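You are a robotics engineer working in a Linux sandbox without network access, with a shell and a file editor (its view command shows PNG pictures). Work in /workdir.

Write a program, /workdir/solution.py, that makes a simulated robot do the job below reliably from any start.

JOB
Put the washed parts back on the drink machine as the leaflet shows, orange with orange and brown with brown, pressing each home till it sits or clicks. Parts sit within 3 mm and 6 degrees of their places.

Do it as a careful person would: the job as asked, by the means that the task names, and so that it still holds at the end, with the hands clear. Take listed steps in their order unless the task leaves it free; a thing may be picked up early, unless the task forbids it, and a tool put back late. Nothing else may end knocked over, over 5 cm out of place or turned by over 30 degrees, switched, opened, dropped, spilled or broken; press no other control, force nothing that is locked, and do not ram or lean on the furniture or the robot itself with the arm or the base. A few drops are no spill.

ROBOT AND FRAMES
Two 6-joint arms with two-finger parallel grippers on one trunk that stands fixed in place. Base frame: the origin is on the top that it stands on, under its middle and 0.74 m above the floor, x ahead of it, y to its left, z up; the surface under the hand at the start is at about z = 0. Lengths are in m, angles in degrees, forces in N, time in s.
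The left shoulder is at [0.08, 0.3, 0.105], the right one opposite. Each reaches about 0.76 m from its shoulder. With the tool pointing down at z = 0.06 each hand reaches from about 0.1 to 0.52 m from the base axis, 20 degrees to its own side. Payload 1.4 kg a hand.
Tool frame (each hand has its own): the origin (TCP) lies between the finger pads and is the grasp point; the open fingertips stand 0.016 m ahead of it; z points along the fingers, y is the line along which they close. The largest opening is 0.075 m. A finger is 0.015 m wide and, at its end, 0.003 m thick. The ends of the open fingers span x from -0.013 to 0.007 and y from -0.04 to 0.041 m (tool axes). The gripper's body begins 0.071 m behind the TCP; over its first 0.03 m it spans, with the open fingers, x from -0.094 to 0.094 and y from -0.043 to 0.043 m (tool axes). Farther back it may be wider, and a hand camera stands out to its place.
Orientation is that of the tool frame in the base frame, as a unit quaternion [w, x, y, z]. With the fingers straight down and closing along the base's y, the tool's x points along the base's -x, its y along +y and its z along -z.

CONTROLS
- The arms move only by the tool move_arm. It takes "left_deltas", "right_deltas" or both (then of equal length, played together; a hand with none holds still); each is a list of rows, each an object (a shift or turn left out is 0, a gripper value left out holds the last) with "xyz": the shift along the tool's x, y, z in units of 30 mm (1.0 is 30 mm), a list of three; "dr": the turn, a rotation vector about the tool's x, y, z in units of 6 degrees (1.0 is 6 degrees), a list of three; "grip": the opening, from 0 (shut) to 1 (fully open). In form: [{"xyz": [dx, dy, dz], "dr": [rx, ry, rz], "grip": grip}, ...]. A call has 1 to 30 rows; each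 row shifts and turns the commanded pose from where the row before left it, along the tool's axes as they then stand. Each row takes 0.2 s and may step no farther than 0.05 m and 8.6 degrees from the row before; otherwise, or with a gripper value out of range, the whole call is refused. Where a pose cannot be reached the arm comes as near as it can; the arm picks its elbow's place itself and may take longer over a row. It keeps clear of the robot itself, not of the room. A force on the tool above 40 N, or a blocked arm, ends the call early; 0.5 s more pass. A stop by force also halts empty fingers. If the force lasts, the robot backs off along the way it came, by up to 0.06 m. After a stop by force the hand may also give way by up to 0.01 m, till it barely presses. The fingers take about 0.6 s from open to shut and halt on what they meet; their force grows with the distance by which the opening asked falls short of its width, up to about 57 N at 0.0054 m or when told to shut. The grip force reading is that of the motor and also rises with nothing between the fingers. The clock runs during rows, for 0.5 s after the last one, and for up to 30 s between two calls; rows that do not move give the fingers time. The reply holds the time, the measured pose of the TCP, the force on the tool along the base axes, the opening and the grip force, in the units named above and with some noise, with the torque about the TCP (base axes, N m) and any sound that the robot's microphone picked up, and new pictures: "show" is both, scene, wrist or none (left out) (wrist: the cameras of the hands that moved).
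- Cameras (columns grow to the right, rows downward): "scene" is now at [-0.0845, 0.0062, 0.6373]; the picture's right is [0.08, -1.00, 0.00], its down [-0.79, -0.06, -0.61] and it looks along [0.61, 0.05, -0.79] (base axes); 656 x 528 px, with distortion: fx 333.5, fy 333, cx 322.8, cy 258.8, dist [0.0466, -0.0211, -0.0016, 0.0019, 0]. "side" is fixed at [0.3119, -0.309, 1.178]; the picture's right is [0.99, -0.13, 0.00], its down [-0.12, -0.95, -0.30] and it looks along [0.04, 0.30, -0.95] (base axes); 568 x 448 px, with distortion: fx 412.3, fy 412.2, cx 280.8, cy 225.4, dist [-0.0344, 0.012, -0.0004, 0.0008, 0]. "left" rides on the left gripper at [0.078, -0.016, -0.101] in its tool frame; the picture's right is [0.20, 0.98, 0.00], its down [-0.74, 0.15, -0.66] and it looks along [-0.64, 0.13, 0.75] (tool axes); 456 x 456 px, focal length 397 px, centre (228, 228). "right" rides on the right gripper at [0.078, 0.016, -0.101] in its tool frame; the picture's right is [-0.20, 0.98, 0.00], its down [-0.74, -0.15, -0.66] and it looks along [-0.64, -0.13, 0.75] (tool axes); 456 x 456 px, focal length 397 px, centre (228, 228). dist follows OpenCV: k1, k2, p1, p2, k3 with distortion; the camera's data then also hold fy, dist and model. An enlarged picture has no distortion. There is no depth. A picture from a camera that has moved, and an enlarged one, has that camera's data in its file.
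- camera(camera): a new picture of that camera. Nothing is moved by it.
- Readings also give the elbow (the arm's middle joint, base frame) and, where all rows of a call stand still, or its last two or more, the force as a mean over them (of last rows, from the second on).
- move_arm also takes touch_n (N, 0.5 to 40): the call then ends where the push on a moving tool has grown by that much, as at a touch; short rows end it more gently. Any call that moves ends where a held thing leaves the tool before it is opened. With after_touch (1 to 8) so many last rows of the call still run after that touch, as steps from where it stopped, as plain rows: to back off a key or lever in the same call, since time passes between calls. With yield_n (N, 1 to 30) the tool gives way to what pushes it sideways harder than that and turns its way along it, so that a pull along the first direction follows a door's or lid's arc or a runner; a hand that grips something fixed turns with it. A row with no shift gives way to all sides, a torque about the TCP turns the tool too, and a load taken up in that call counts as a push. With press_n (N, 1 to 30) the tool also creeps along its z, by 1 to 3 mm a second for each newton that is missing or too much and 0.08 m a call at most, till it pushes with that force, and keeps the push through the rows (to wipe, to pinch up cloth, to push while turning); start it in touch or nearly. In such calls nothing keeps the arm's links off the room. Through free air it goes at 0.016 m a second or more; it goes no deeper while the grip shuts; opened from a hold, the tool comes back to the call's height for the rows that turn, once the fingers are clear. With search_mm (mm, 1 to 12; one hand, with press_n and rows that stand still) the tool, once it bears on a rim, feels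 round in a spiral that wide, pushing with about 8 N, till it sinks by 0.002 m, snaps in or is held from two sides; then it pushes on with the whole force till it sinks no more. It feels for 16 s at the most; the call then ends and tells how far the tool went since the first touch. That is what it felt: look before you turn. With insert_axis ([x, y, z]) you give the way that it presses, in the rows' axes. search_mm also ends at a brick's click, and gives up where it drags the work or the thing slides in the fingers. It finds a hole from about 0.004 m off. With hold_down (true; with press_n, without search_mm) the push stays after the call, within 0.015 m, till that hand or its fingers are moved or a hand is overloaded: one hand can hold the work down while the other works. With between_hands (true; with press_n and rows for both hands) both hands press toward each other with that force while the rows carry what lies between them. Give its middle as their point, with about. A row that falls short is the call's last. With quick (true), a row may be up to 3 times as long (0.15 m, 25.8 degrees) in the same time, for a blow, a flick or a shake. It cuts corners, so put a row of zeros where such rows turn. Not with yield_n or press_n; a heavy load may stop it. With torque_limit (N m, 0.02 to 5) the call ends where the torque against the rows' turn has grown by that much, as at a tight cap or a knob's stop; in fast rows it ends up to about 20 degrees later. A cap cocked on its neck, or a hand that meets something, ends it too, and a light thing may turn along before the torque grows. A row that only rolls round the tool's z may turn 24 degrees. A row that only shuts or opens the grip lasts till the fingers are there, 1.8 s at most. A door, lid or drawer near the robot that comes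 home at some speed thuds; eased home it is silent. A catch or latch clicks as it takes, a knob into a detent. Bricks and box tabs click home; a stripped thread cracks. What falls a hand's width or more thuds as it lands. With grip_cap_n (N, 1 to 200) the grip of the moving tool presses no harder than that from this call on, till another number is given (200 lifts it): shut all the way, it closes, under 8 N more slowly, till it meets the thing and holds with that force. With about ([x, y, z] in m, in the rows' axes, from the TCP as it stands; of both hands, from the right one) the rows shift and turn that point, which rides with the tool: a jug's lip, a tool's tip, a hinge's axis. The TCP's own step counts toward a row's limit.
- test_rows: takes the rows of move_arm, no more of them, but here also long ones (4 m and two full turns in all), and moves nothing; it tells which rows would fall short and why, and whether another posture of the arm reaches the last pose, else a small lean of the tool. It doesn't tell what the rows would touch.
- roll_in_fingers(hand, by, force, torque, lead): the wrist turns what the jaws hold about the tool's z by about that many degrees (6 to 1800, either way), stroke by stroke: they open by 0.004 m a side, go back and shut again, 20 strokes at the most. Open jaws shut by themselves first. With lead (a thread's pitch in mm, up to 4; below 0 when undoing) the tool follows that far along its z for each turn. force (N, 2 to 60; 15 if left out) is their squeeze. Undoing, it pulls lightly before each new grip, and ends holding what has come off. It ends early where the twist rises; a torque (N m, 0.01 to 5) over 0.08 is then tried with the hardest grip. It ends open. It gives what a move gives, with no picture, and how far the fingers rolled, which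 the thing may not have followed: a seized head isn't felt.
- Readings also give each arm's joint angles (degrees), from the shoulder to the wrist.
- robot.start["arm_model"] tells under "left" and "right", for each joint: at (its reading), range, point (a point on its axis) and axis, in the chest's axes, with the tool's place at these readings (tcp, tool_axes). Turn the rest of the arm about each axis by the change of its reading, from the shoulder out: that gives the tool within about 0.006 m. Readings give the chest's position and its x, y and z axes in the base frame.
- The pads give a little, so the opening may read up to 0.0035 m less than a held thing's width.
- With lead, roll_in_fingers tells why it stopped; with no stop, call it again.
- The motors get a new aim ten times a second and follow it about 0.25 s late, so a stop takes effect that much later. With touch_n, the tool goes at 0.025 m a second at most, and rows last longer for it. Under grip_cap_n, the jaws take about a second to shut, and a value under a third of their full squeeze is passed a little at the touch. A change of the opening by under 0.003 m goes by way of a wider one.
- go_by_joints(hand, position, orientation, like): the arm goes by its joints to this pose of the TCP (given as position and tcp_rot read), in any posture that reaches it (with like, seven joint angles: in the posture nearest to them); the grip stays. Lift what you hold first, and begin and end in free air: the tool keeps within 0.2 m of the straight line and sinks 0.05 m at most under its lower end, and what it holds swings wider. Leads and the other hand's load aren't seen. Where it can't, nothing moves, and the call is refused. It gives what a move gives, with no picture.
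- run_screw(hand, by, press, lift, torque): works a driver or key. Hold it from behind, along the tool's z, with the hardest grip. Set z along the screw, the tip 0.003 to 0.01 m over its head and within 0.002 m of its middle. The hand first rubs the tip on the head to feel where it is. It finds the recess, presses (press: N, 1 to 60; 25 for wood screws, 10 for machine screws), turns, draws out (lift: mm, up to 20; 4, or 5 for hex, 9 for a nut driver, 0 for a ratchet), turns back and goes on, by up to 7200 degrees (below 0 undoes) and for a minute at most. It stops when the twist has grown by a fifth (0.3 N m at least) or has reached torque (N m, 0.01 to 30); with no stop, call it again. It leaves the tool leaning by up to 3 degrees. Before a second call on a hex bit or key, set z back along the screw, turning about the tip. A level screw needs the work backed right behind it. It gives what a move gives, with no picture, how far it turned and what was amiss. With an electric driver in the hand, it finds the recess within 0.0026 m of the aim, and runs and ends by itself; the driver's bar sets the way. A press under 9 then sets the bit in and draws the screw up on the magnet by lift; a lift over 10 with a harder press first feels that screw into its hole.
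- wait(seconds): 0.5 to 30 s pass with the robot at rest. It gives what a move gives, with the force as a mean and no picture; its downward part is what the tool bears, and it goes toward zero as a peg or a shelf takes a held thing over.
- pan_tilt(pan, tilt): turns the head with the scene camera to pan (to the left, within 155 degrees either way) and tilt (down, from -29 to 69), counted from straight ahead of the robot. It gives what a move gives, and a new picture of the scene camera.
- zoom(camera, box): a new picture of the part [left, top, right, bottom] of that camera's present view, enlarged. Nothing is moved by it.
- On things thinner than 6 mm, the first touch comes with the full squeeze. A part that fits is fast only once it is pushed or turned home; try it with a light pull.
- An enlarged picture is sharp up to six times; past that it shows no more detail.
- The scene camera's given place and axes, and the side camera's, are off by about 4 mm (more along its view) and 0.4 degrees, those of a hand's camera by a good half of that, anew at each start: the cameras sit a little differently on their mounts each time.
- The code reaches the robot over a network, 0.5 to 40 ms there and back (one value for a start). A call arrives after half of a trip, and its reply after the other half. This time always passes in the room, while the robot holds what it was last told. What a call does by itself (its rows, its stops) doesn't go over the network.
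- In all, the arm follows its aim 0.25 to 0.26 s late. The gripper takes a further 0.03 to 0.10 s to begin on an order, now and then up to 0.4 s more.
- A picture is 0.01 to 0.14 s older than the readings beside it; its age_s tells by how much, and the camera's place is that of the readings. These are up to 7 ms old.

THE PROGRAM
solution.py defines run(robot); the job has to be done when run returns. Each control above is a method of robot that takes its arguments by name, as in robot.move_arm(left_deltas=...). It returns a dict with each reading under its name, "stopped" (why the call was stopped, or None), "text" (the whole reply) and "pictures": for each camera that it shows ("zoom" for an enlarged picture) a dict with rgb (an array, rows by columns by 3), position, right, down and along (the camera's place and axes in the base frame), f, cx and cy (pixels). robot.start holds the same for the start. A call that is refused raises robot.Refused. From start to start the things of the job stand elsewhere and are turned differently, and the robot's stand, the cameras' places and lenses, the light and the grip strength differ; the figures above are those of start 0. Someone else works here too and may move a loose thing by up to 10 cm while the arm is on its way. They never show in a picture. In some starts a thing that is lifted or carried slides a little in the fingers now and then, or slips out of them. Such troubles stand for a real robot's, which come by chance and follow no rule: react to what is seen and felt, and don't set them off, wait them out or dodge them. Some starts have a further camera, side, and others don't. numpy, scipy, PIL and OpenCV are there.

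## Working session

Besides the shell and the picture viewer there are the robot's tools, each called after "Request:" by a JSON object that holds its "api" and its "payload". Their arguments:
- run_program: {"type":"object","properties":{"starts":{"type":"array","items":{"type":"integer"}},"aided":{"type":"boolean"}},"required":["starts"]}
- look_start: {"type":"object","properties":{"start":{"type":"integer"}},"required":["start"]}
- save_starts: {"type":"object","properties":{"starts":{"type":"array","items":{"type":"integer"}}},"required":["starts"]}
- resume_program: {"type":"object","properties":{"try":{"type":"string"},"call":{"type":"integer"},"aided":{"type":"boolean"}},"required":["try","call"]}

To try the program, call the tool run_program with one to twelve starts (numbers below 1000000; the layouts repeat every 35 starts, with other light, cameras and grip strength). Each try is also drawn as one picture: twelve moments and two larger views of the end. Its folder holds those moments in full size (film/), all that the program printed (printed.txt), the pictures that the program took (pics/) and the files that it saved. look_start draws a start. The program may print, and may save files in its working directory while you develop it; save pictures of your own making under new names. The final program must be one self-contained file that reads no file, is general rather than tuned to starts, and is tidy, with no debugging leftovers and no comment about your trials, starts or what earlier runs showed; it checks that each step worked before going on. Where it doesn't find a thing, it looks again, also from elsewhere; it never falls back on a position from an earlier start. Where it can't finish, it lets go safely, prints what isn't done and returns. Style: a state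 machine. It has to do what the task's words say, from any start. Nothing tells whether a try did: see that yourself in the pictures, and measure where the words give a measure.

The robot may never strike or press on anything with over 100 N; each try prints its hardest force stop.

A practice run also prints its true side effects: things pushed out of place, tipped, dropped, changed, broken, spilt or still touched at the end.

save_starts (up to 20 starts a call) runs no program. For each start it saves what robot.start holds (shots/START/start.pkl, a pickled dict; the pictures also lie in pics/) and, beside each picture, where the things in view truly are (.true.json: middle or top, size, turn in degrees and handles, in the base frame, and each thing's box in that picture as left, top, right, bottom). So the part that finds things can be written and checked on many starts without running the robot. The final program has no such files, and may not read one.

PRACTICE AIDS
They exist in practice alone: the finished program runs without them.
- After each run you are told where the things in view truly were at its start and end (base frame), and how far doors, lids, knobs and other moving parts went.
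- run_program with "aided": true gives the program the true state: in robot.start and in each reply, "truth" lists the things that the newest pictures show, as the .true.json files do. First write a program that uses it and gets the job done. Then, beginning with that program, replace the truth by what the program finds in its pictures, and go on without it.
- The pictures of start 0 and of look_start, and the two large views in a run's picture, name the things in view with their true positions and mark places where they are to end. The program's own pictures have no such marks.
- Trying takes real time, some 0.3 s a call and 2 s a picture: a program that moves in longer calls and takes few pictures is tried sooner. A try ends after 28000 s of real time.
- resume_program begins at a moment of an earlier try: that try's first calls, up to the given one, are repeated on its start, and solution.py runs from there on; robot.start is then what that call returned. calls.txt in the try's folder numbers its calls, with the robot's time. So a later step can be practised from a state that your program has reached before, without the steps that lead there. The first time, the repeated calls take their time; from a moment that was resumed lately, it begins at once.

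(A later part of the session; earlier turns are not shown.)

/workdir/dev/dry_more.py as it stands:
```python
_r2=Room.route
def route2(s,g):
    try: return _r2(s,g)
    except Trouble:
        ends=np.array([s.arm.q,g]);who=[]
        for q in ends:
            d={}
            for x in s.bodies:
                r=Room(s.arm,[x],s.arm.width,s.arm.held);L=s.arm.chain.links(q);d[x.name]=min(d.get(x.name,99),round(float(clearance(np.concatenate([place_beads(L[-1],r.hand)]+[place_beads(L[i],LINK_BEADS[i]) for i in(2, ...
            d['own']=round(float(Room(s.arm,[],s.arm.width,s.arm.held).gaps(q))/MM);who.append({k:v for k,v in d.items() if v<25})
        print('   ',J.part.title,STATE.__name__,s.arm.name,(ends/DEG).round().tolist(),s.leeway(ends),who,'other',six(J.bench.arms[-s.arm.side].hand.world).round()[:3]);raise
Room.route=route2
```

```bash
cd /workdir && cat dev/hook.py && cat build.py && cat dev/dry.py
```

```text
# ===================== development harness (not part of the final file) =====================
import pickle, time as _time, traceback, base64, zlib, os
np.set_printoptions(precision=2, suppress=True, linewidth=200)
U6 = np.array([1e3] * 3 + [1 / DEG] * 3)
_LOG = open('log.txt', 'w'); _CALLS = []; _N = [0]; _SNAPS = {}; _T0 = _time.time(); _PICS = [True]; TAG = ['']
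def say(*a):
    print('[%d %.0fs]' % (_N[0], _time.time() - _T0), *a, file=_LOG, flush=True)
def six(T): return difference(np.eye(4), T) * U6
class Proxy:
    def __init__(s, robot): s._r = robot; s.start = robot.start; s.Refused = robot.Refused; _CALLS.append(('start', {}, s._strip(robot.start))); s._truth(robot.start); 'SNAP' in globals() and s._fake()
    def _fake(s): s.start = {**s.start, 'pictures': {h: dict(right=[1, 0, 0], down=[0, 1, 0], along=[0, 0, 1], position=[0, 0, 0]) for h in ('left', 'right')}}
    def _strip(s, r): return {**r, 'pictures': {c: {k: v for k, v in p.items() if k != 'rgb'} for c, p in r.get('pictures', {}).items()}}
    def _truth(s, r): s.last_truth = r.get('truth') or getattr(s, 'last_truth', None)
    def __getattr__(s, name):
        def f(**kw):
            r = getattr(s._r, name)(**kw); _N[0] += 1; _CALLS.append((name, kw, s._strip(r))); s._truth(r); _CALLS[-1][2]['n'] = _N[0]
            for c, pic in r.get('pictures', {}).items(): cv2.imwrite('p%03d%s.png' % (_N[0], c), np.asarray(pic['rgb'])[..., ::-1])
            h = 'left' if 'left_deltas' in kw else 'right' if 'right_deltas' in kw else kw.get('hand')
            if h:
                known = ('time', 'left_', 'right_', 'chest', 'head', 'left joints', 'right joints')
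                extra = [l for l in r['text'].split('\n') if l and not l.startswith(known)]
                say('   .', h[0], len(kw.get(h + '_deltas', [])), {k: v for k, v in kw.items() if 'deltas' not in k} or '', 't', r['time'], 'F', r[h + '_force'], 'w %.1f/%.0f' % (r[h + '_width'] * 1e3, r[h + '_finger_force']), *extra)
            return r
        return f
def overlay(view, sets, k=1):
    im = np.clip(255 * (view.rgb / 255) ** 0.75, 0, 255).astype(np.uint8)
    if k != 1: im = cv2.resize(im, None, fx=k, fy=k, interpolation=cv2.INTER_CUBIC)
    im = np.ascontiguousarray(im)
    for e in sets:
        if e.view is view:
            for (u, v), s in zip((view.pixels(e.local()) + .5) * k - .5, e.agreement()):
                cv2.circle(im, (int(u * 8), int(v * 8)), 7, (0, 255, 0) if s > .4 else (255, 0, 255), -1, cv2.LINE_AA, 3)
    return im
def draw(sets, tag=''):
    views = list({id(e.view): e.view for e in sets}.values())
    ims = []
    for v in views:
        im = overlay(v, sets, 640 / v.size[1]); ims.append(im[::-1, ::-1] if v.size[0] == v.size[1] else im)
    if ims: cv2.imwrite('v%03d%s.jpg' % (_N[0], tag), np.hstack(ims)[..., ::-1], [cv2.IMWRITE_JPEG_QUALITY, 88])
def per_body(sets):
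    d = {}
    for e in sets: d.setdefault(getattr(e.body, 'title', e.body.name).replace('left ', 'L').replace('right ', 'R'), []).append(e.agreement())
    return ' '.join('%s:%.2f/%d' % (k, np.concatenate(v).mean(), sum(map(len, v))) for k, v in d.items())
def frames_of(b): return [b.machine, b.head, *b.mats.values(), *b.parts, *(f for a in b.arms.values() for f in (a.hand, a.eye))]
def plain(o): return {k: v for k, v in vars(o).items() if isinstance(v, (np.ndarray, int, float, str, bool, type(None))) and k not in ('parent', 'held')}
def vplain(v): return None if v is None else plain(v) | {'rgb': None}
def vmake(d, parent):
    if d is None: return None
    v = View.__new__(View); vars(v).update(d); v.parent = parent; return v
JOB = [None]
def snapshot(b, key=None, **more):
    F = frames_of(b); j = JOB[0]
    job = j and dict(v=plain(j), todo=[b.parts.index(p) for p in j.todo], arm=j.arm and j.arm.side, grasp=j.grasp and replace(j.grasp, arm=j.grasp.arm.side).__dict__)
    _SNAPS[key or _N[0]] = pickle.dumps(dict(frames=[(plain(f), F.index(f.parent) if f.parent in F else None) for f in F], bench=plain(b), ov=vplain(b.overview), job=job,
        arms={s: (plain(a), plain(a.offsets) | {'inverse': None, 'known': None}, F.index(a.held) if a.held else None, vplain(a.view)) for s, a in b.arms.items()}, more=more))
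def restore(b, blob, note=True, j=None):
    d = pickle.loads(blob); F = frames_of(b)
    for f, (v, p) in zip(F, d['frames']): vars(f).update({k: x for k, x in v.items() if k != 'home' or 'NEWHOME' not in globals()}); f.parent = None if p is None else F[p]
    vars(b).update(d['bench']); b.overview = vmake(d['ov'], b.head)
    for s, (v, o, h, w) in d['arms'].items(): a = b.arms[s]; vars(a).update(v); vars(a.offsets).update(o); a.view = vmake(w, a.eye); a.hand.shape = hand_shape(a.eye.local); a.offsets.solve(); a.held = None if h is None else F[h]; a.note(b.robot.start) if note else (a.reckon(), [setattr(f, 'local', shift(y=k * a.width / 2)) for k, f in zip(SIDES, a.fingers)])
    if j:
        s = d['job']; vars(j).update(s['v']); j.todo = [b.parts[i] for i in s['todo']]; j.arm = s['arm'] and b.arms[s['arm']]; j.grasp = s['grasp'] and Grasp(**{**s['grasp'], 'arm': b.arms[s['grasp']['arm']]})
    return d['more']
def where(b, p): return (difference(b.machine.world @ p.home, p.world) * U6).round(1)
_look = Bench.look
def look(b, arm, subject=None, watcher=None, *a, **k):
    h0 = arm.hand.world; s0 = None if subject is None else subject.local; t = _time.time(); n0 = _N[0] + 1; snapshot(b, ('pre', n0), side=arm.side, subject=subject and b.parts.index(subject), helped=bool(watcher)); r = _look(b, arm, subject, watcher, *a, **k)
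    snapshot(b, ('look', n0), side=arm.side, subject=subject and b.parts.index(subject), eyes=[v.world for v in {id(e.view): e.view for e in b.seen}.values()], tag=TAG[0])
    w = where(b, subject) if subject else None
    say('  look', arm.name[0] + ('+' if watcher else ''), r if not isinstance(r, float) else round(r, 2), 'hand', (difference(h0, arm.hand.world) * U6).round(1),
        *(('subj %.2f' % b.sight(subject), (difference(s0, subject.local) * U6).round(1)) if subject else ()), *(('AT', w) if subject and abs(w[:3]).max() < 160 else ()), '%.1fs' % (_time.time() - t), '\n        ', 'delta', ((arm.q - arm.read) / DEG).round(2), per_body(b.seen))
    if _PICS[0]: draw(b.seen)
    return r
Bench.look = look
_search = Bench.search
def search(b, part, *a, **k):
    t = _time.time(); s0 = part.world; r = _search(b, part, *a, **k); say('  search', part.title, '%.2f' % r, (difference(s0, part.world) * U6).round(1), '%.1fs' % (_time.time() - t)); _PICS[0] and draw(b.seen); return r
Bench.search = search
_route = Room.route
def route(s, *a, **k):
    t = _time.time(); r = _route(s, *a, **k)
    if _time.time() - t > 1.5: say('  route', len(r), '%.1fs' % (_time.time() - t))
    return r
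Room.route = route
_after = Job.after
def after(j, t): say('TROUBLE', repr(t), [f.name for f in traceback.extract_tb(t.__traceback__) if f.name != 'g'][1:]); return None if globals().get('STRICT') else _after(j, t)
Job.after = after
_fih = Bench.find_in_hand
def fih(b, views, part): s0 = part.local; k = b.sight(part); r = _fih(b, views, part); say('  in hand', '%.2f' % k, r, (difference(s0, part.local) * U6).round(1)); return r
Bench.find_in_hand = fih
_ins = Bench.inspect
def ins(b, part): t = _time.time(); k = b.sight(part); r = _ins(b, part); say('  inspect %.2f %.2f' % (k, b.sight(part)), r, 'AT', where(b, part), '%.1fs' % (_time.time() - t)); r and _PICS[0] and draw(b.seen, 'i'); return r
Bench.inspect = ins
_pb = Job.put_back
def put_back(j):
    r = _pb(j)
    if 'SKIP' not in globals() or not j.todo: return r
    gone = [j.todo.pop(0)]
    for p in list(j.todo):
        if any(p.kind.seat == g.name and (p.side == g.side or len(g.kind.sides) == 1) for g in gone): gone.append(p); j.todo.remove(p)
    say('SKIPPED', [p.title for p in gone]); j.troubles = j.searches = 0; return j.plan
Job.put_back = put_back
_feel = Arm.feel
def feel(a, goal, way, across, point, *k): _feel(a, goal, way, across, point, *k); say('  felt: short by %.1f' % ((carry(goal, point) - carry(a.hand.world, point)) @ way / MM))
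Arm.feel = feel
def wrap_states():
    import functools
    def wrap(name, f):
        @functools.wraps(f)
        def g(j, *a):
            JOB[0] = j; TAG[0] = name; snapshot(j.bench, _N[0] or 'zero', state=name) if _N[0] not in _SNAPS else 0
            say('==', name, j.part.title if j.todo else '', *a, *(('grasp', j.grasp.arm.name, '%.1f' % j.grasp.strain, six(j.grasp.grip).round(), j.grasp.spot is not None and six(j.grasp.spot).round()) if name == 'pick' else ()))
            if name == 'plan': dump()
            return f(j, *a)
        return g
    for name in STATES:
        if hasattr(Job, name): setattr(Job, name, wrap(name, getattr(Job, name)))
STATES = 'survey plan pick set_down carry align enter press release shove check finish search recover put_back regrip'.split()
def dump(): pickle.dump(dict(calls=_CALLS, snaps=_SNAPS), open('calls.pkl', 'wb'))
def run(robot):
    try:
        wrap_states(); j = JOB[0] = Job(Proxy(robot)); state = None
        if 'SNAP' in globals(): more = restore(j.bench, SNAP, j=j); state = getattr(j, globals().get('STATE') or more['state'])
        if 'ONLY' in globals(): j.todo = [p for p in j.todo if p.name in ONLY or p.title in ONLY]
        if 'test' in globals(): test(j)
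        else: j.run(state)
    except Exception: say(traceback.format_exc()); print(traceback.format_exc()[-300:])
    finally: dump(); say('END')
"""build.py [final] [test.py] [RUN_DIR:CALL]  -> solution.py"""
import sys, glob, pickle, base64, zlib
args = sys.argv[1:]
text = ''.join(open(f).read() for f in sorted(glob.glob('/workdir/src/*.py')))
if 'final' not in args:
    text += open('/workdir/dev/hook.py').read()
    for a in args:
        if ':' in a:
            d, n = a.split(':'); snaps = pickle.load(open(glob.glob('/workdir/runs/%s*/calls.pkl' % d)[0], 'rb'))['snaps']
            text += '\nSNAP = zlib.decompress(base64.b64decode(%r)); _N[0] = %d\n' % (base64.b64encode(zlib.compress(snaps[int(n)])), int(n))
        elif '=' in a: text += '\n' + a + '\n'
        else: text += '\n' + open(a).read()
open('/workdir/solution.py', 'w').write(text)
compile(text, 'solution.py', 'exec'); print(text.count('\n'), 'lines')
"""dry run of the whole job with a perfect robot: planning only"""
import os;os.environ['OMP_NUM_THREADS']=os.environ['OPENBLAS_NUM_THREADS']='1'
exec(open('/workdir/dev/sim.py').read())
NOTE=[];ROWS=[0]
def moved(a,q,opening=None):
    if np.isnan(q).any(): raise Trouble('nan')
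    if a.chain.leeway(q)<1: NOTE.append('LEE%d'%a.chain.leeway(q))
    put_arm(a,a.chain.tool(q),a.width if opening is None else opening);return True
def travel(a,path,pace=30,opening=None,**k): ROWS[0]+=len(a.paced(path,pace))+6;return moved(a,path[-1],opening)
Arm.travel=travel
Arm.approach=Arm.push=Arm.feel=lambda a,goal,*x,**k: moved(a,a.chain.joints(goal))
Arm.ease=lambda a: True
Arm.grip=lambda a,o,*x: moved(a,a.q,o or (J.kind.width if J.todo else 0))
Bench.inspect=Bench.look=Bench.sight=Bench.find_fingers=lambda *a,**k: 1.0
Bench.survey=lambda b: None
Bench.missing=lambda b,p: []
Arm.clicked=property(lambda a:True,lambda a,v:None)
_route=Room.route
def route(s,g):
    t=time.time();r=_route(s,g);t=time.time()-t
    if t>2: NOTE.append('%s:%s:%.0fs'%(J.todo and J.part.title,STATE.__name__,t))
    return r
Room.route=route
if os.path.exists('/workdir/dev/dry_more.py'): exec(open('/workdir/dev/dry_more.py').read())
for n in map(int,sys.argv[1:]):
    b=bench(n);J=Job(b.robot);J.bench=b;J.todo=list(b.parts);STATE=J.survey;NOTE.clear();t0=time.time();ROWS[0]=0
    while STATE:
        try:
            if STATE.__name__=='set_down': NOTE.append('stage:'+J.part.title)
            STATE=STATE()
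        except Trouble as e:
            NOTE.append('FAIL %s %s: %s'%(J.todo and J.part.title,STATE.__name__,e))
            if not J.todo: break
            p=J.todo.pop(0);p.parent=b.machine;p.local=p.home;STATE=J.plan
            for s,a in b.arms.items(): a.held=None;put_arm(a,aside(s))
    print(n,'%.0fs'%(time.time()-t0),'travel %.0fs'%(ROWS[0]*.2),NOTE,flush=True)
```

```bash
cd /workdir && cat src/40_vision.py src/10_geometry.py
```

```text
# --------------------------------------------------------------------------
# Vision: fitting the edges of the shapes to those in the pictures
# --------------------------------------------------------------------------

def camera_pose(picture):
    axes = np.array([picture["right"], picture["down"], picture["along"]], float).T
    return pose(Rotation.from_matrix(axes).as_matrix(), picture["position"])


class View(Frame):
    """A picture freed of distortion, taken by a camera that rides on a frame."""

    def __init__(self, picture, parent):
        super().__init__(None, parent)
        self.focal = np.array([picture["f"], picture.get("fy", picture["f"])], float)
        self.centre = np.array([picture["cx"], picture["cy"]], float)
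        self.rgb = np.asarray(picture["rgb"], np.float32)
        self.size = np.array(self.rgb.shape[1::-1])
        if "dist" in picture:
            lens = np.diag([*self.focal, 1.0])
            lens[:2, 2] = self.centre
            maps = cv2.initUndistortRectifyMap(lens, np.asarray(picture["dist"], float), None, lens,
                                               tuple(map(int, self.size)), cv2.CV_32FC1)
            self.rgb = cv2.remap(self.rgb, *maps, cv2.INTER_LINEAR, borderMode=cv2.BORDER_REPLICATE)
        self.slopes = {}

    def pixels(self, local):
        return local[..., :2] / np.maximum(local[..., 2:], 1e-3) * self.focal + self.centre - 0.5

    def project(self, points):
        return self.pixels(carry(inverse(self.world), points))

    def rays(self, pixels):
        flat = (pixels + 0.5 - self.centre) / self.focal
        return unit(np.c_[flat, np.ones(len(flat))]) @ self.world[:3, :3].T

    def shows(self, pixels, border=3):
        return ((pixels >= border) & (pixels <= self.size - 1 - border)).all(-1)

    def within(self, bodies):
        """Those of some bodies that may be in the picture."""
        local = carry_each(inverse(self.world) @ np.array([body.world for body in bodies]),
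                           np.array([body.shape.bounds for body in bodies]))
        scaled = local[..., :2] * self.focal + local[..., 2:] * self.centre
        beyond = np.dstack([scaled < 0, scaled > local[..., 2:] * self.size]).all(1).any(1)
        return [body for body, out in zip(bodies, beyond) if not out]

    def slope(self, blur):
        """Colour gradients across and down the picture, relative to the brightness there."""
        if blur not in self.slopes:
            smooth = cv2.GaussianBlur(self.rgb, (0, 0), blur)
            level = cv2.GaussianBlur(self.rgb.mean(2), (0, 0), 2 * blur + 3)[..., None] + 25
            parts = [cv2.Sobel(smooth, cv2.CV_32F, dx, 1 - dx) for dx in (1, 0)]
            self.slopes[blur] = np.dstack(parts) * np.float32(np.hypot(blur, 1.0) * 2.5 / 8) / level
        return self.slopes[blur]


def enlarged(robot, camera, whole, point, factor):
    """A sharper picture of the surroundings of a point, out of a camera's whole view."""
    half = whole.size / np.clip(factor, 1.01, 6) / 2
    middle = np.clip(whole.project(point), half, whole.size - half)
    reply = robot.zoom(camera=camera, box=[float(v) for v in (*middle - half, *middle + half)])
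    return View(reply["pictures"]["zoom"], whole.parent)


class Edges:
    """Points on the edges of a body that a view should show, and the colour step at each."""

    def __init__(self, view, body, scene, gap=5.0):
        self.view, self.body = view, body
        to_view = inverse(view.world) @ body.world
        points, ways = body.shape.edges(inverse(to_view)[:3, 3])
        local = carry(to_view, points)
        pixels = view.pixels(local)
        step = view.pixels(carry(to_view, points + ways * EDGE_STEP)) - pixels
        length = np.minimum(np.linalg.norm(step, axis=1), gap)
        due = np.diff(np.floor(np.cumsum(length) / gap), prepend=0) > 0
        index = np.flatnonzero(due & view.shows(pixels) & (local[:, 2] > 0.03))
        across = unit(step[index])[:, ::-1] * [1, -1]
        eye = view.world[:3, 3]
        sides = np.vstack([pixels[index] + across * offset for offset in (0, -0.9, 0.9)])
        depth, normal, colour = (a.reshape(3, len(index), *a.shape[1:])
                                 for a in trace(scene, eye, view.rays(sides)))
        distance = np.linalg.norm(local[index], axis=1)
        clear = (depth[0] > distance - 0.7 * MM) & (depth[1:].min(0) > distance - 6 * MM)
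        real = ((abs(depth[1] - depth[2]) > 3 * MM) | ((normal[1] * normal[2]).sum(1) < 0.85)
                | (colour[1] != colour[2]).any(1))
        tone = colour * (0.62 + 0.38 * np.clip(normal[..., 2:], -0.3, 1))
        rise = (tone[2] - tone[1]) / ((tone[2] + tone[1]).mean(1, keepdims=True) / 2 + 25)
        known = (colour[1:, :, 0] >= 0).all(0)
        signed = known & (np.linalg.norm(rise, axis=1) > 0.3)
        keep = clear & real
        self.index = index[keep]
        self.points, self.across, self.signed = points[self.index], across[keep], signed[keep]
        tint = unit(np.where(signed[:, None], rise, 1.0))[keep]
        along = self.across[:, ::-1] * [-1, 1]
        self.probes = np.stack([(way[:, :, None] * tint[:, None]).reshape(-1, 6)
                                for way in (self.across, along)], -1).astype(np.float32)
        self.metres = distance[keep] / view.focal[0]

    def __len__(self):
        return len(self.points)

    def local(self):
        return carry(inverse(self.view.world) @ self.body.world, self.points)

    def contrast(self, slopes):
        """How well gradients (points by trials by 6) agree with the expected edges."""
        both = slopes @ self.probes
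        rise = both[..., 0]
        rise = np.maximum(rise, -rise * np.where(self.signed, 0.2, 1.0).astype(np.float32)[:, None])
        return np.maximum(rise - 0.7 * abs(both[..., 1]), 0)

    def match(self, reach):
        """The likeliest edge within reach of each point: its pixel and its strength."""
        blur = 1.0 if reach < 6 else 1.6
        offsets = np.arange(-np.ceil(reach) - 1, np.ceil(reach) + 1.1, 0.5 if reach < 6 else 1.0)
        pixels = self.view.pixels(self.local())
        grid = (pixels[:, None] + offsets[:, None] * self.across[:, None]).astype(np.float32)
        rise = self.contrast(cv2.remap(self.view.slope(blur), grid, None, cv2.INTER_LINEAR))
        before, middle, after = rise[:, :-2], rise[:, 1:-1], rise[:, 2:]
        merit = strength(middle) * ((middle >= before) & (middle > after))
        best = (merit * np.exp(-(offsets[1:-1] / reach) ** 2 * 1.5)).argmax(1)
        rows = np.arange(len(self))
        before, middle, after = before[rows, best], middle[rows, best], after[rows, best]
        fine = np.clip((before - after) / (2 * np.minimum(before + after - 2 * middle, -1e-6)), -0.5, 0.5)
        offset = offsets[1:-1][best] + fine * (offsets[1] - offsets[0])
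        return pixels + offset[:, None] * self.across, merit[rows, best]

    def misses(self, targets):
        return ((targets - self.view.pixels(self.local())) * self.across).sum(1)

    def jacobian(self, frame):
        """How each point moves across its edge as a frame moves along its own axes."""
        sign = self.body.rides_on(frame) - self.view.rides_on(frame)
        if not sign:
            return np.zeros((len(self), 6))
        local = self.local()
        scaled = self.across * self.view.focal / local[:, 2:]
        push = np.c_[scaled, -(scaled * local[:, :2]).sum(1) / local[:, 2]]
        to_frame = inverse(frame.world) @ self.view.world
        push = push @ to_frame[:3, :3].T
        return sign * np.c_[push, np.cross(carry(to_frame, local), push)]

    def agreement(self):
        """Per point, from 0 to 1: is there an edge just where it is expected?"""
        targets, merit = self.match(2.5)
        return merit * np.exp(-0.5 * (self.misses(targets) / np.hypot(0.9, 0.4 * MM / self.metres)) ** 2)


def strength(rise):
    return rise * rise / (rise * rise + 0.01)


def edge_sets(views, bodies, scene, gap=5.0):
    sets = []
    for view in views:
        shown = view.within(scene)
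        sets += [Edges(view, body, shown, gap) for body in bodies if body in shown]
    return [edges for edges in sets if len(edges) > 2]


def agreement(sets):
    """The share of expected edges that are there; a few points count for less."""
    return float(sum(edges.agreement().sum() for edges in sets) / (sum(map(len, sets)) + 8))


def refine(sets, priors, reaches):
    """Move the frames in priors {frame: (expected pose, covariance)} till the edges lie on the pictures' own.

    Returns the covariance that remains for each frame."""
    frames = list(priors)
    stiffness = np.linalg.inv(block_diag(*(priors[frame][1] for frame in frames)))
    for reach in reaches:
        matches = [edges.match(reach) for edges in sets]
        for _ in range(2):
            normal = stiffness.copy()
            pull = stiffness @ np.concatenate([difference(frame.local, priors[frame][0]) for frame in frames])
            for edges, (targets, merit) in zip(sets, matches):
                miss = edges.misses(targets)
                noise = np.hypot(0.6, 0.25 * MM / edges.metres)
                weight = merit / (1 + (miss / np.maximum(noise, reach / 3)) ** 2) ** 2 / noise ** 2 / 3
                jacobian = np.hstack([edges.jacobian(frame) for frame in frames])
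                normal += jacobian.T @ (jacobian * weight[:, None])
                pull += jacobian.T @ (weight * miss)
            for frame, step in zip(frames, np.linalg.solve(normal, pull).reshape(-1, 6)):
                frame.local = frame.local @ motion(step)
    left = np.linalg.inv(normal)
    return {frame: left[6 * i:6 * i + 6, 6 * i:6 * i + 6] for i, frame in enumerate(frames)}


def lattice(x=None, y=None, z=None, roll=None, pitch=None, yaw=None):
    """All motions on a grid: a (limit, step) for each shift (mm) and turn (degrees) that varies."""
    axes = [np.arange(-int(r[0] / r[1]), int(r[0] / r[1]) + 1) * r[1] if r else [0.0]
            for r in (x, y, z, roll, pitch, yaw)]
    twists = np.stack(np.meshgrid(*axes, indexing="ij"), -1)
    moves = np.tile(np.eye(4), (*twists.shape[:-1], 1, 1))
    turned = Rotation.from_rotvec(twists[..., 3:].reshape(-1, 3) * DEG).as_matrix()
    moves[..., :3, :3] = turned.reshape(*twists.shape[:-1], 3, 3)
    moves[..., :3, 3] = twists[..., :3] * MM
    return moves


def sweep(sets, frame, grid, blur, count):
    """The best few poses of a frame, out of a grid of motions, that meet more edges than their neighbours."""
    trials = grid.reshape(-1, 4, 4)
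    total = np.zeros(len(trials))
    for edges in sets:
        view = edges.view
        if edges.body.rides_on(frame) == view.rides_on(frame):
            continue
        moves = trials if edges.body.rides_on(frame) else np.linalg.inv(trials)
        moves = (inverse(view.world) @ frame.world @ moves @ inverse(frame.world) @ edges.body.world)
        points = np.c_[edges.points, np.ones(len(edges))].astype(np.float32)
        slopes = view.slope(blur).reshape(-1, 6)
        for first in range(0, len(trials), 1000):
            some = moves[first:first + 1000, :3].astype(np.float32)
            pixels = view.pixels((points @ some.reshape(-1, 4).T).reshape(len(edges), -1, 3))
            cells = np.clip(pixels + 0.5, 0, view.size - 1).astype(np.int32)
            merit = strength(edges.contrast(slopes[cells[..., 1] * view.size[0] + cells[..., 0]]) / 2)
            total[first:first + 1000] += np.where(view.shows(pixels, 0), merit, 0.15).sum(0)
    peaks = np.flatnonzero(total == maximum_filter(total.reshape(grid.shape[:-2]), 3).ravel())
    return [{frame: frame.local @ trials[peak]} for peak in peaks[np.argsort(-total[peaks])[:count]]]


def poses_of(frames):
    return {frame: frame.local for frame in frames}


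def assume(poses):
    for frame, local in poses.items():
        frame.local = local


def settle_on(views, bodies, scene, priors, starts, gap=7.0):
    """Refine from each of some starts {frame: pose}, and keep the outcome that agrees best.

    Returns how well it agrees, and the covariances that remain."""
    before, outcomes = poses_of(priors), []
    for start in starts:
        assume({**before, **start})
        sets = edge_sets(views, bodies, scene, gap)
        left = refine(sets, priors, (9, 7, 5, 3))
        outcomes.append((agreement(sets), left, poses_of(priors)))
    score, left, best = max(outcomes, key=lambda outcome: outcome[0])
    assume(best)
    return score, left


def likeness(view, body, scene):
    """How much of a body's outline is filled with its own colours, in the light that its surroundings show."""
    corners = view.project(carry(body.world, body.shape.bounds))
    pixels = np.array(list(product(*np.linspace(corners.min(0) - 8, corners.max(0) + 8, 36).T)))
    pixels = pixels[view.shows(pixels)]
    (depth, _, colour), alone = (trace(bodies, view.world[:3, 3], view.rays(pixels)) for bodies in (scene, [body]))
    known = colour[:, 0] >= 0
    own, around = known & (alone[0] == depth), known & (alone[0] > depth)
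    if own.sum() < 8 or around.sum() < 8:
        return 0.0
    column, row = pixels.round().astype(int).T
    cast = np.log((view.rgb[row, column] + 15) / (colour + 15))
    cast = cast[own] - np.median(cast[around], axis=0)
    return float(np.mean((np.ptp(cast, axis=1) < 0.4) & (abs(cast.mean(1) + 0.15) < 0.75)))
from dataclasses import dataclass, replace
from itertools import product

import cv2
import numpy as np
from scipy.linalg import block_diag
from scipy.ndimage import maximum_filter
from scipy.sparse.csgraph import dijkstra
from scipy.spatial import ConvexHull
from scipy.spatial.transform import Rotation

MM = 0.001
DEG = np.pi / 180


# --------------------------------------------------------------------------
# Rigid motions
# --------------------------------------------------------------------------

def turn(vector):
    """Rotation matrix of a rotation vector."""
    return cv2.Rodrigues(np.asarray(vector, float).reshape(3, 1))[0]


def turn_vector(matrix):
    return Rotation.from_matrix(matrix).as_rotvec()


def pose(matrix=None, position=(0, 0, 0)):
    result = np.eye(4)
    if matrix is not None:
        result[:3, :3] = matrix
    result[:3, 3] = position
    return result


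def shift(x=0.0, y=0.0, z=0.0):
    """A translation, given in mm."""
    return pose(None, np.array([x, y, z]) * MM)


def spin(x=0.0, y=0.0, z=0.0):
    """A rotation, given as a vector in degrees."""
    return pose(turn(np.array([x, y, z]) * DEG))


def tilt(point, x=0.0, y=0.0):
    """A rotation about a point, given in mm."""
    return shift(*point) @ spin(x, y) @ inverse(shift(*point))


def hand_at(x, y, z, yaw=0.0, pitch=0.0):
    """A pose of the hand, with the fingers pointing down and by the pitch forward."""
    return shift(x, y, z) @ spin(z=yaw) @ spin(y=180 - pitch)


def inverse(frame):
    return pose(frame[:3, :3].T, -frame[:3, :3].T @ frame[:3, 3])


def carry(frame, points):
    return np.asarray(points) @ frame[:3, :3].T + frame[:3, 3]


def carry_each(frames, points):
    return points @ np.swapaxes(frames[..., :3, :3], -1, -2) + frames[..., None, :3, 3]


def motion(twist):
    return pose(turn(twist[3:]), twist[:3])


def difference(a, b):
    """The shift and turn that take pose a to pose b, in a's axes."""
    between = inverse(a) @ b
    return np.r_[between[:3, 3], turn_vector(between[:3, :3])]


def blend(a, b, share):
    return a @ motion(difference(a, b) * share)


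def heading(frame):
    return np.arctan2(frame[1, 0], frame[0, 0]) / DEG


def lean(frame):
    return np.arccos(np.clip(frame[2, 2], -1, 1)) / DEG


def unit(vectors):
    return vectors / np.maximum(np.linalg.norm(vectors, axis=-1, keepdims=True), 1e-12)


def spread(x, y, z, roll, pitch, yaw):
    """The covariance of a pose, from its standard deviations in mm and degrees."""
    return np.diag(np.array([x * MM, y * MM, z * MM, roll * DEG, pitch * DEG, yaw * DEG]) ** 2)


def adjoint(frames):
    """Takes a small motion in a frame's own axes to the same motion in its parent's."""
    result = np.zeros((*frames.shape[:-2], 6, 6))
    result[..., :3, :3] = result[..., 3:, 3:] = frames[..., :3, :3]
    result[..., :3, 3:] = np.cross(frames[..., :3, 3:], frames[..., :3, :3], axis=-2)
    return result


def seen_from(frame, covariance):
    """The covariance of a pose, for another pose that is fixed to it."""
    back = adjoint(inverse(frame))
    return back @ covariance @ back.T


class Frame:
    """A pose relative to a parent frame."""

    def __init__(self, local=None, parent=None):
        self.local = np.eye(4) if local is None else local
        self.parent = parent

    @property
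    def world(self):
        return self.local if self.parent is None else self.parent.world @ self.local

    def put(self, world):
        self.local = world if self.parent is None else inverse(self.parent.world) @ world

    def attach(self, parent):
        world = self.world
        self.parent = parent
        self.put(world)

    def rides_on(self, other):
        return self is other or (self.parent is not None and self.parent.rides_on(other))
```

```bash
cd /workdir && cat src/30_shapes.py && sed -n 95,178p src/20_solids.py && cat dev/stat.py lq && cat dev/replay.py
```

```text
# --------------------------------------------------------------------------
# The machine, its parts and the hand (mm; x away from the robot, z up)
# --------------------------------------------------------------------------

DARK, BLACK, GREY = (66, 66, 72), (25, 25, 25), (48, 48, 46)
WHITE, STEEL, WOOD = (215, 218, 215), (125, 127, 138), (125, 100, 65)
GREEN, BLUE, SLATE, BEECH = (65, 155, 95), (60, 115, 185), (118, 135, 140), (200, 182, 130)
LEFT, RIGHT = 1, -1
SIDES = (LEFT, RIGHT)
NAMES = {LEFT: "left", RIGHT: "right"}
TINT = {LEFT: (235, 130, 35), RIGHT: (105, 58, 48)}


def both(half, middle=0.0):
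    return middle - half, middle + half


def tray(xs, half, zs, wall, colour, y=0.0):
    """Four walls round a rectangle."""
    return [box((xs[0], xs[0] + wall), both(half, y), zs, colour),
            box((xs[1] - wall, xs[1]), both(half, y), zs, colour),
            *(box(xs, (y + s * half, y + s * (half - wall)), zs, colour) for s in SIDES)]


def machine_shape():
    pieces = [box((36.3, 169.5), both(109.9), (0, 171.9), DARK),
              box((-46, 36.3), both(109.9), (115, 124.6), DARK),
              box((-69, 36.3), both(109.9), (0, 7.8), DARK)]
    for s in SIDES:
        rail = [(-69, 109.9), (-69, 101.2), (-55.8, 96.1), (36.3, 96.1), (36.3, 109.9)]
        pieces += [Turned([(0, 124.65), (7.5, 124.65)], BLACK, (0, 50 * s, 0)),
                   box((56.1, 146.4), both(22.1, 50 * s), (171, 172), TINT[s]),
                   *tray((42.2, 160.5), 32.3, (171.9, 178.3), 3.2, DARK, 50 * s),
                   box((-46, -30.5), (100.8 * s, 109.9 * s), (124.6, 160), DARK),
                   box((-46, -41.2), (94.3 * s, 100.8 * s), (124.6, 160), DARK),
                   box((-35.1, -30.5), (94.3 * s, 100.8 * s), (124.6, 160), DARK),
                   Block([(x, y * s, z) for x, y in rail for z in (7.8, 17.6)], DARK)]
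    return Shape(*pieces)


def mat_shape(side):
    pieces = [box((-180, 190), (-133 * side, 156.4 * side), (0, 8), SLATE),
              box(both(13.3, -140), both(13.3, 57 * side), (8, 28.3), WOOD),
              box(both(15.3, -140), both(15.3, -10 * side), (8, 20), WOOD)]
    for x in (-40, 40):
        pieces.append(box(both(3.9, x), both(12.2, -73 * side), (8, 15), WOOD))
        pieces += [box(both(3.9, x), both(1.9, 10.3 * s - 73 * side), (15, 22.6), WOOD) for s in SIDES]
    if side == RIGHT:
        pieces += tray(both(106.7, 25), 8.9, (8, 23.5), 5.7, WOOD, 113)
    return Shape(*pieces)


def pan_shape(side):
    return Shape(box(both(47.5), both(95), (0, 3), STEEL), *tray(both(47.5), 95, (0, 17.4), 2.4, STEEL),
                 *(box(both(45.1), (84.5 * s, 92.6 * s), (3, 10.2), STEEL) for s in SIDES))


def grille_shape(side):
    slots = [box(both(33.5), both(1.5, s * (15.1 + 11.3 * i)), (2, 3.05), UNKNOWN) for s in SIDES for i in range(7)]
    return Shape(box(both(43.6), both(91), (0, 3), STEEL), box(both(36), both(1.4), (3, 20.6), STEEL), *slots)


def nozzle_shape(side):
    return Shape(Turned([(0, 0), (5, 0), (7, 3), (7, 20.6), (13.3, 20.6), (13.3, 31.7), (9.2, 31.7), (9.2, 22.9),
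                         (3.9, 22.9), (3.9, 1)], BLUE))


def funnel_shape(side):
    return Shape(Turned([(0, 0), (6.6, 0), (8.6, 3), (8.6, 9), (26.9, 22.7), (26.9, 36.8), (23.6, 36.8), (23.6, 22.6),
                         (5, 11), (5, 1)], WHITE))


def trap_shape(side):
    return Shape(Turned([(14.3, 0), (23, 0), (23, 5), (26.9, 5), (26.9, 14.6), (14.3, 14.6), (14.3, 0.01)], GREEN))


def canister_shape(side):
    spout, wide = (-69.9, -40.2), both(17.1)
    pieces = [*tray((-40.2, 69.6), 28, (0, 80), 2.9, WHITE), box((-39, 68.5), both(27), (1, 30), WHITE, plain=True),
              box(spout, wide, (8.7, 15), WHITE), box((-69.9, -60.5), wide, (31.8, 45.2), WHITE),
              box((-49.6, -40.2), wide, (31.8, 45.2), WHITE), box((-40.3, -39), both(22), (55.3, 74.1), TINT[side])]
    for s in SIDES:
        pieces += [box(spout, (8.5 * s, 17.1 * s), (15, 31.8), WHITE),
                   box((-60.5, -49.6), (6.5 * s, 17.1 * s), (31.8, 45.2), WHITE),
                   box((-25.4, 55), (27 * s, 28.1 * s), (40, 68.2), TINT[side])]
    return Shape(*pieces)


def auger_shape(side):
    return Shape(Turned([(0, -75.3), (7.4, -75.3), (7.4, -54), (0, -54)], BLACK, axis="x"),
                 Turned([(7, -54), (7, 65)], UNKNOWN, axis="x", plain=True),
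                 Turned([(6.9, 65), (2.5, 75.7), (0, 75.7)], DARK, axis="x"))


def chute_shape(side):
    tint = TINT[side]
    return Shape(box(both(24.8), both(20.4), (38.3, 42.9), tint), box((-24.8, -22.1), both(20.4), (0, 38.3), tint),
                 box(both(5, 14.8), both(5.9), (28.9, 38.3), tint, plain=True),
                 *(box((-24.8, 10.6), (17.7 * s, 20.4 * s), (0, 38.3), tint) for s in SIDES))


def lid_shape(side):
    tint = TINT[side]
    return Shape(box(both(55.9), both(28.7), (5, 8), tint), box(both(23.9), both(6.5), (8, 20.2), tint),
                 box(both(50.8), both(23.9), (0, 5), tint))


def panel_shape(side):
    discs = [Turned([(0, -2.7), (11, -2.7)], TINT[s], (-50 * s, 0, 35), "y") for s in SIDES]
    return Shape(box(both(100), both(2.5), (0, 54.8), WHITE), *discs)


def finger_shape(s):
    def section(z, xs, ys):
        return [(x, s * y, z) for x in xs for y in ys]

    tip, knee = section(16, (-7.2, 5.2), (0, 2.2)), section(-13.1, (-30, 6.1), (0.3, 6.8))
    root = section(-56.6, (-67.3, 6.8), (2.7, 24.6))
    foot = section(-56, (-72, 9), (1, 25)) + section(-72, (-88, 9), (1, 25))
    return Shape(Block(tip + knee, GREY), Block(knee + root, GREY), Block(foot, UNKNOWN, plain=True))


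def hand_shape(mount):
    """The gripper's body, and the camera on its bracket."""
    camera = carry(mount, box(both(15), both(15), (-30, -2), UNKNOWN).corners) / MM
    ends = np.array([(-15, 0, -128), camera.mean(0) - [4, 0, 0]])
    bracket = [end + [0, y, z] for end in ends for y in both(7) for z in both(7)]
    return Shape(box((-94, 8), both(44), (-97, -71), UNKNOWN, plain=True), post(32, (-200, -97), (-44, 0, 0)),
                 Block(camera, UNKNOWN, plain=True), Block(bracket, UNKNOWN, plain=True))


def post(radius, heights, at=(0, 0, 0)):
    low, high = heights
    return Turned([(0, low), (radius, low), (radius, high), (0, high)], UNKNOWN, at, plain=True)


def trunk_shape():
    """The robot's mast and the feet of its arms."""
    return Shape(post(52, (0, 50)), post(30, (50, 500), (-15, 0, 0)),
                 *(post(45, (0, 140), (60, 300 * s, 0)) for s in SIDES),
                 *(box((22, 98), both(105, 300 * s), (0, 5), UNKNOWN, plain=True) for s in SIDES))


def table_shape():
    return Shape(box((-360, 570), (-1200, 455), (-20, 0), BEECH, plain=True))


def keep_out_shape():
    """The room behind and beside the mats, where other things stand."""
    return Shape(box((362, 600), both(280), (0, 140), UNKNOWN, plain=True),
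                 box((390, 600), both(280), (0, 600), UNKNOWN, plain=True),
                 box((10, 200), (-800, -480), (0, 70), UNKNOWN, plain=True))


                point = origin + ways * depth[:, None]
                reach = np.hypot(point[:, 0], point[:, 1])
                within = (reach - r0) * (reach - r1) if h0 == h1 else (point[:, 2] - h0) * (point[:, 2] - h1)
                hit = (within <= 0) & (depth > 0) & (depth < best)
                best[hit] = depth[hit]
                normal[hit] = np.c_[point[hit, :2] / reach[hit, None] * (h1 - h0), np.full(hit.sum(), r0 - r1)]
        return best, unit(normal) @ self.place[:3, :3].T


class Shape:
    def __init__(self, *pieces):
        self.blocks = [p for p in pieces if isinstance(p, Block)]
        self.turned = [p for p in pieces if isinstance(p, Turned)]
        self.lines = [line for p in pieces for line in p.lines]
        self.points = np.vstack([np.zeros((0, 3)), *(line[0] for line in self.lines)])
        corners = np.vstack([p.corners for p in pieces])
        self.low, self.high = corners.min(0), corners.max(0)
        self.middle, self.bounds = (self.low + self.high) / 2, np.array(list(product(*zip(self.low, self.high))))
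        if self.blocks:
            most = max(len(b.planes) for b in self.blocks)
            self.planes = np.array([np.resize(b.planes, (most, 4)) for b in self.blocks])
            self.colours = np.array([b.colour for b in self.blocks], float)

    def edges(self, eye):
        lines = self.lines + [line for p in self.turned for line in p.outline(eye)]
        if not lines:
            return np.zeros((0, 3)), np.zeros((0, 3))
        return np.vstack([line[0] for line in lines]), np.vstack([line[1] for line in lines])

    def distance(self, points):
        """How far points lie outside, or a little less."""
        gaps = [piece.distance(points) for piece in self.turned]
        if self.blocks:
            gaps.append((self.planes @ np.vstack([points.T, np.ones(len(points))])).max(1).min(0))
        return np.min(gaps, 0)

    def cast(self, eye, rays):
        """Which rays come near, and the depth, normal and colour of what each meets first."""
        low, high = ((corner - eye)[:, None] / rays.T.copy() for corner in (self.low - MM, self.high + MM))
        near = np.flatnonzero(np.maximum(low, high).min(0) > np.minimum(low, high).max(0, initial=0))
        rays = rays[near]
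        depth, normal, colour = np.full(len(near), FAR), np.zeros((len(near), 3)), np.zeros((len(near), 3))
        if self.blocks and len(near):
            slope = self.planes[..., :3] @ rays.T
            cross = -(self.planes @ [*eye, 1])[..., None] / slope
            entry = np.where(slope < 0, cross, -FAR)
            enter = entry.max(1)
            enter[(enter > np.where(slope >= 0, cross, FAR).min(1)) | (enter <= 0)] = FAR
            rows, first = np.arange(len(near)), enter.argmin(0)
            depth, colour = enter[first, rows], self.colours[first]
            normal = self.planes[first, entry[first, :, rows].argmax(1), :3]
        for piece in self.turned if len(near) else ():
            other, facing = piece.cast(eye, rays)
            hit = other < depth
            depth[hit], normal[hit], colour[hit] = other[hit], facing[hit], piece.colour
        return near, depth, normal, colour


class Body(Frame):
    def __init__(self, name, shape, local=None, parent=None):
        super().__init__(local, parent)
        self.name, self.shape = name, shape
        self.berth = 22 * MM if name in ("arm", "hand", "finger") else 0.0

    @property
    def middle(self):
        return carry(self.world, self.shape.middle)


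def trace(bodies, eye, rays):
    """Depth, normal and colour of the first surface along each ray."""
    depth = np.full(len(rays), FAR)
    normal = np.tile([0.0, 0.0, 1.0], (len(rays), 1))
    colour = np.full((len(rays), 3), -1.0)
    with np.errstate(divide="ignore", invalid="ignore"):
        for body in bodies:
            place = body.world
            near, other, facing, tint = body.shape.cast(carry(inverse(place), eye), rays @ place[:3, :3])
            hit = other < depth[near]
            index = near[hit]
            depth[index], normal[index], colour[index] = other[hit], facing[hit] @ place[:3, :3].T, tint[hit]
    return depth, normal * -np.sign((normal * rays).sum(1))[:, None], colour


"""per part: time, aligns, enters, wiggles, troubles, sounds"""
import sys,re,glob
for run in sys.argv[1:]:
  for d in sorted(glob.glob('/workdir/runs/%s*/log.txt'%run)):
    out=[];cur=None;t=0
    for l in open(d):
        m=re.search(r' t ([0-9.]+) F',l)
        if m: t=float(m[1])
        m=re.match(r'\[(\d+) \d+s\] == (\w+) ((?:left |right )?\w*)',l)
        if m and m[3]:
            if not cur or cur['p']!=m[3]: cur=dict(p=m[3],t0=t,s='',n=m[1]);out.append(cur)
            cur['s']+={'survey':'','plan':'','pick':'P','set_down':'D','carry':'c','align':'a','enter':'e','press':'p','release':'r','shove':'S','check':'','search':'?','recover':'!','put_back':'B'}.get(m[2],m[2][0].upper())
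        if not cur: continue
        cur['t']=t
        if re.search(r'\. [lr] 24 ',l) and cur['s'][-1:]=='e': cur['s']+='~'
        m=re.search(r'heard: ([a-z, ]+)',l)
        if m: cur['s']+=''.join({'snap':'*','pop':'<pop>','thud':'<thud>'}.get(x.split()[0],'<%s>'%x) for x in m[1].split(', '))
        if 'inspect' in l and 'True' in l: cur['s']+='[astray]'
        if 'in hand' in l and 'True' in l: cur['s']+='[slid]'
    print(d.split('/')[-2],'%ds'%t,' | '.join('%s@%s %s'%(c['p'].replace('left ','L').replace('right ','R')[:4],c['n'],re.sub(r'(.{46}).{3,}(.{14})$',r'\1..\2',c['s'].replace('Pcaep','='))) for c in out))
#!/bin/bash
# lq RUN from to: terse log range
W=190 ./lr $1 $2 $3 | grep -vE "route|^[0-9]+  [lr] [0-9]+ F .*/[0-9]+ (stops.*)?$" | sed -e 's/hand \[[^]]*\] //' -e 's/ stops so far: [0-9]*, the hardest at [0-9]* N//' -e 's/ look//' | cut -c1-${C:-120} | awk '/==/{printf "\n%s %s %s %s |",$1,$3,($3=="plan"||$3=="pick"?$4" "$5:""),($3=="pick"?substr($0,index($0,"grasp")):"");next}{$1="";printf "%s;",$0}'; echo
"""offline access to a run's snapshots: j=job_at('016',60)"""
import os
exec(open('/workdir/dev/sim.py').read())
_cwd=os.getcwd();os.makedirs('/tmp/w',exist_ok=True);os.chdir('/tmp/w');exec(open('/workdir/dev/hook.py').read());os.chdir(_cwd)
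_LOG=sys.stdout;_PICS[0]=False
_RUNS={}
def run_data(run):
    if run not in _RUNS:
        d=glob.glob('/workdir/runs/%s*'%run)[0];_RUNS[run]=d,pickle.load(open(d+'/calls.pkl','rb'))
    return _RUNS[run]
def pic_at(run,n):
    d,D=run_data(run);r=next(c[2] for c in D['calls'] if c[2].get('n')==n);(cam,p),=r['pictures'].items()
    return {**r,'pictures':{cam:{**p,'rgb':cv2.imread('%s/p%03d%s.png'%(d,n,cam))[...,::-1]}}}
class Tape:
    def __init__(s,run,n): s.run,s.n=run,n;s.start={**pickle.load(open('/workdir/shots/0/start.pkl','rb'))}
    def camera(s,**k): s.n+=1;return pic_at(s.run,s.n-1)
    zoom=pan_tilt=camera
def job_at(run,key):
    d,D=run_data(run);n=key if isinstance(key,int) else key[1];j=Job(Tape(run,n));JOB[0]=j;j.more=restore(j.bench,D['snaps'][key],False,j);_N[0]=n;return j
```

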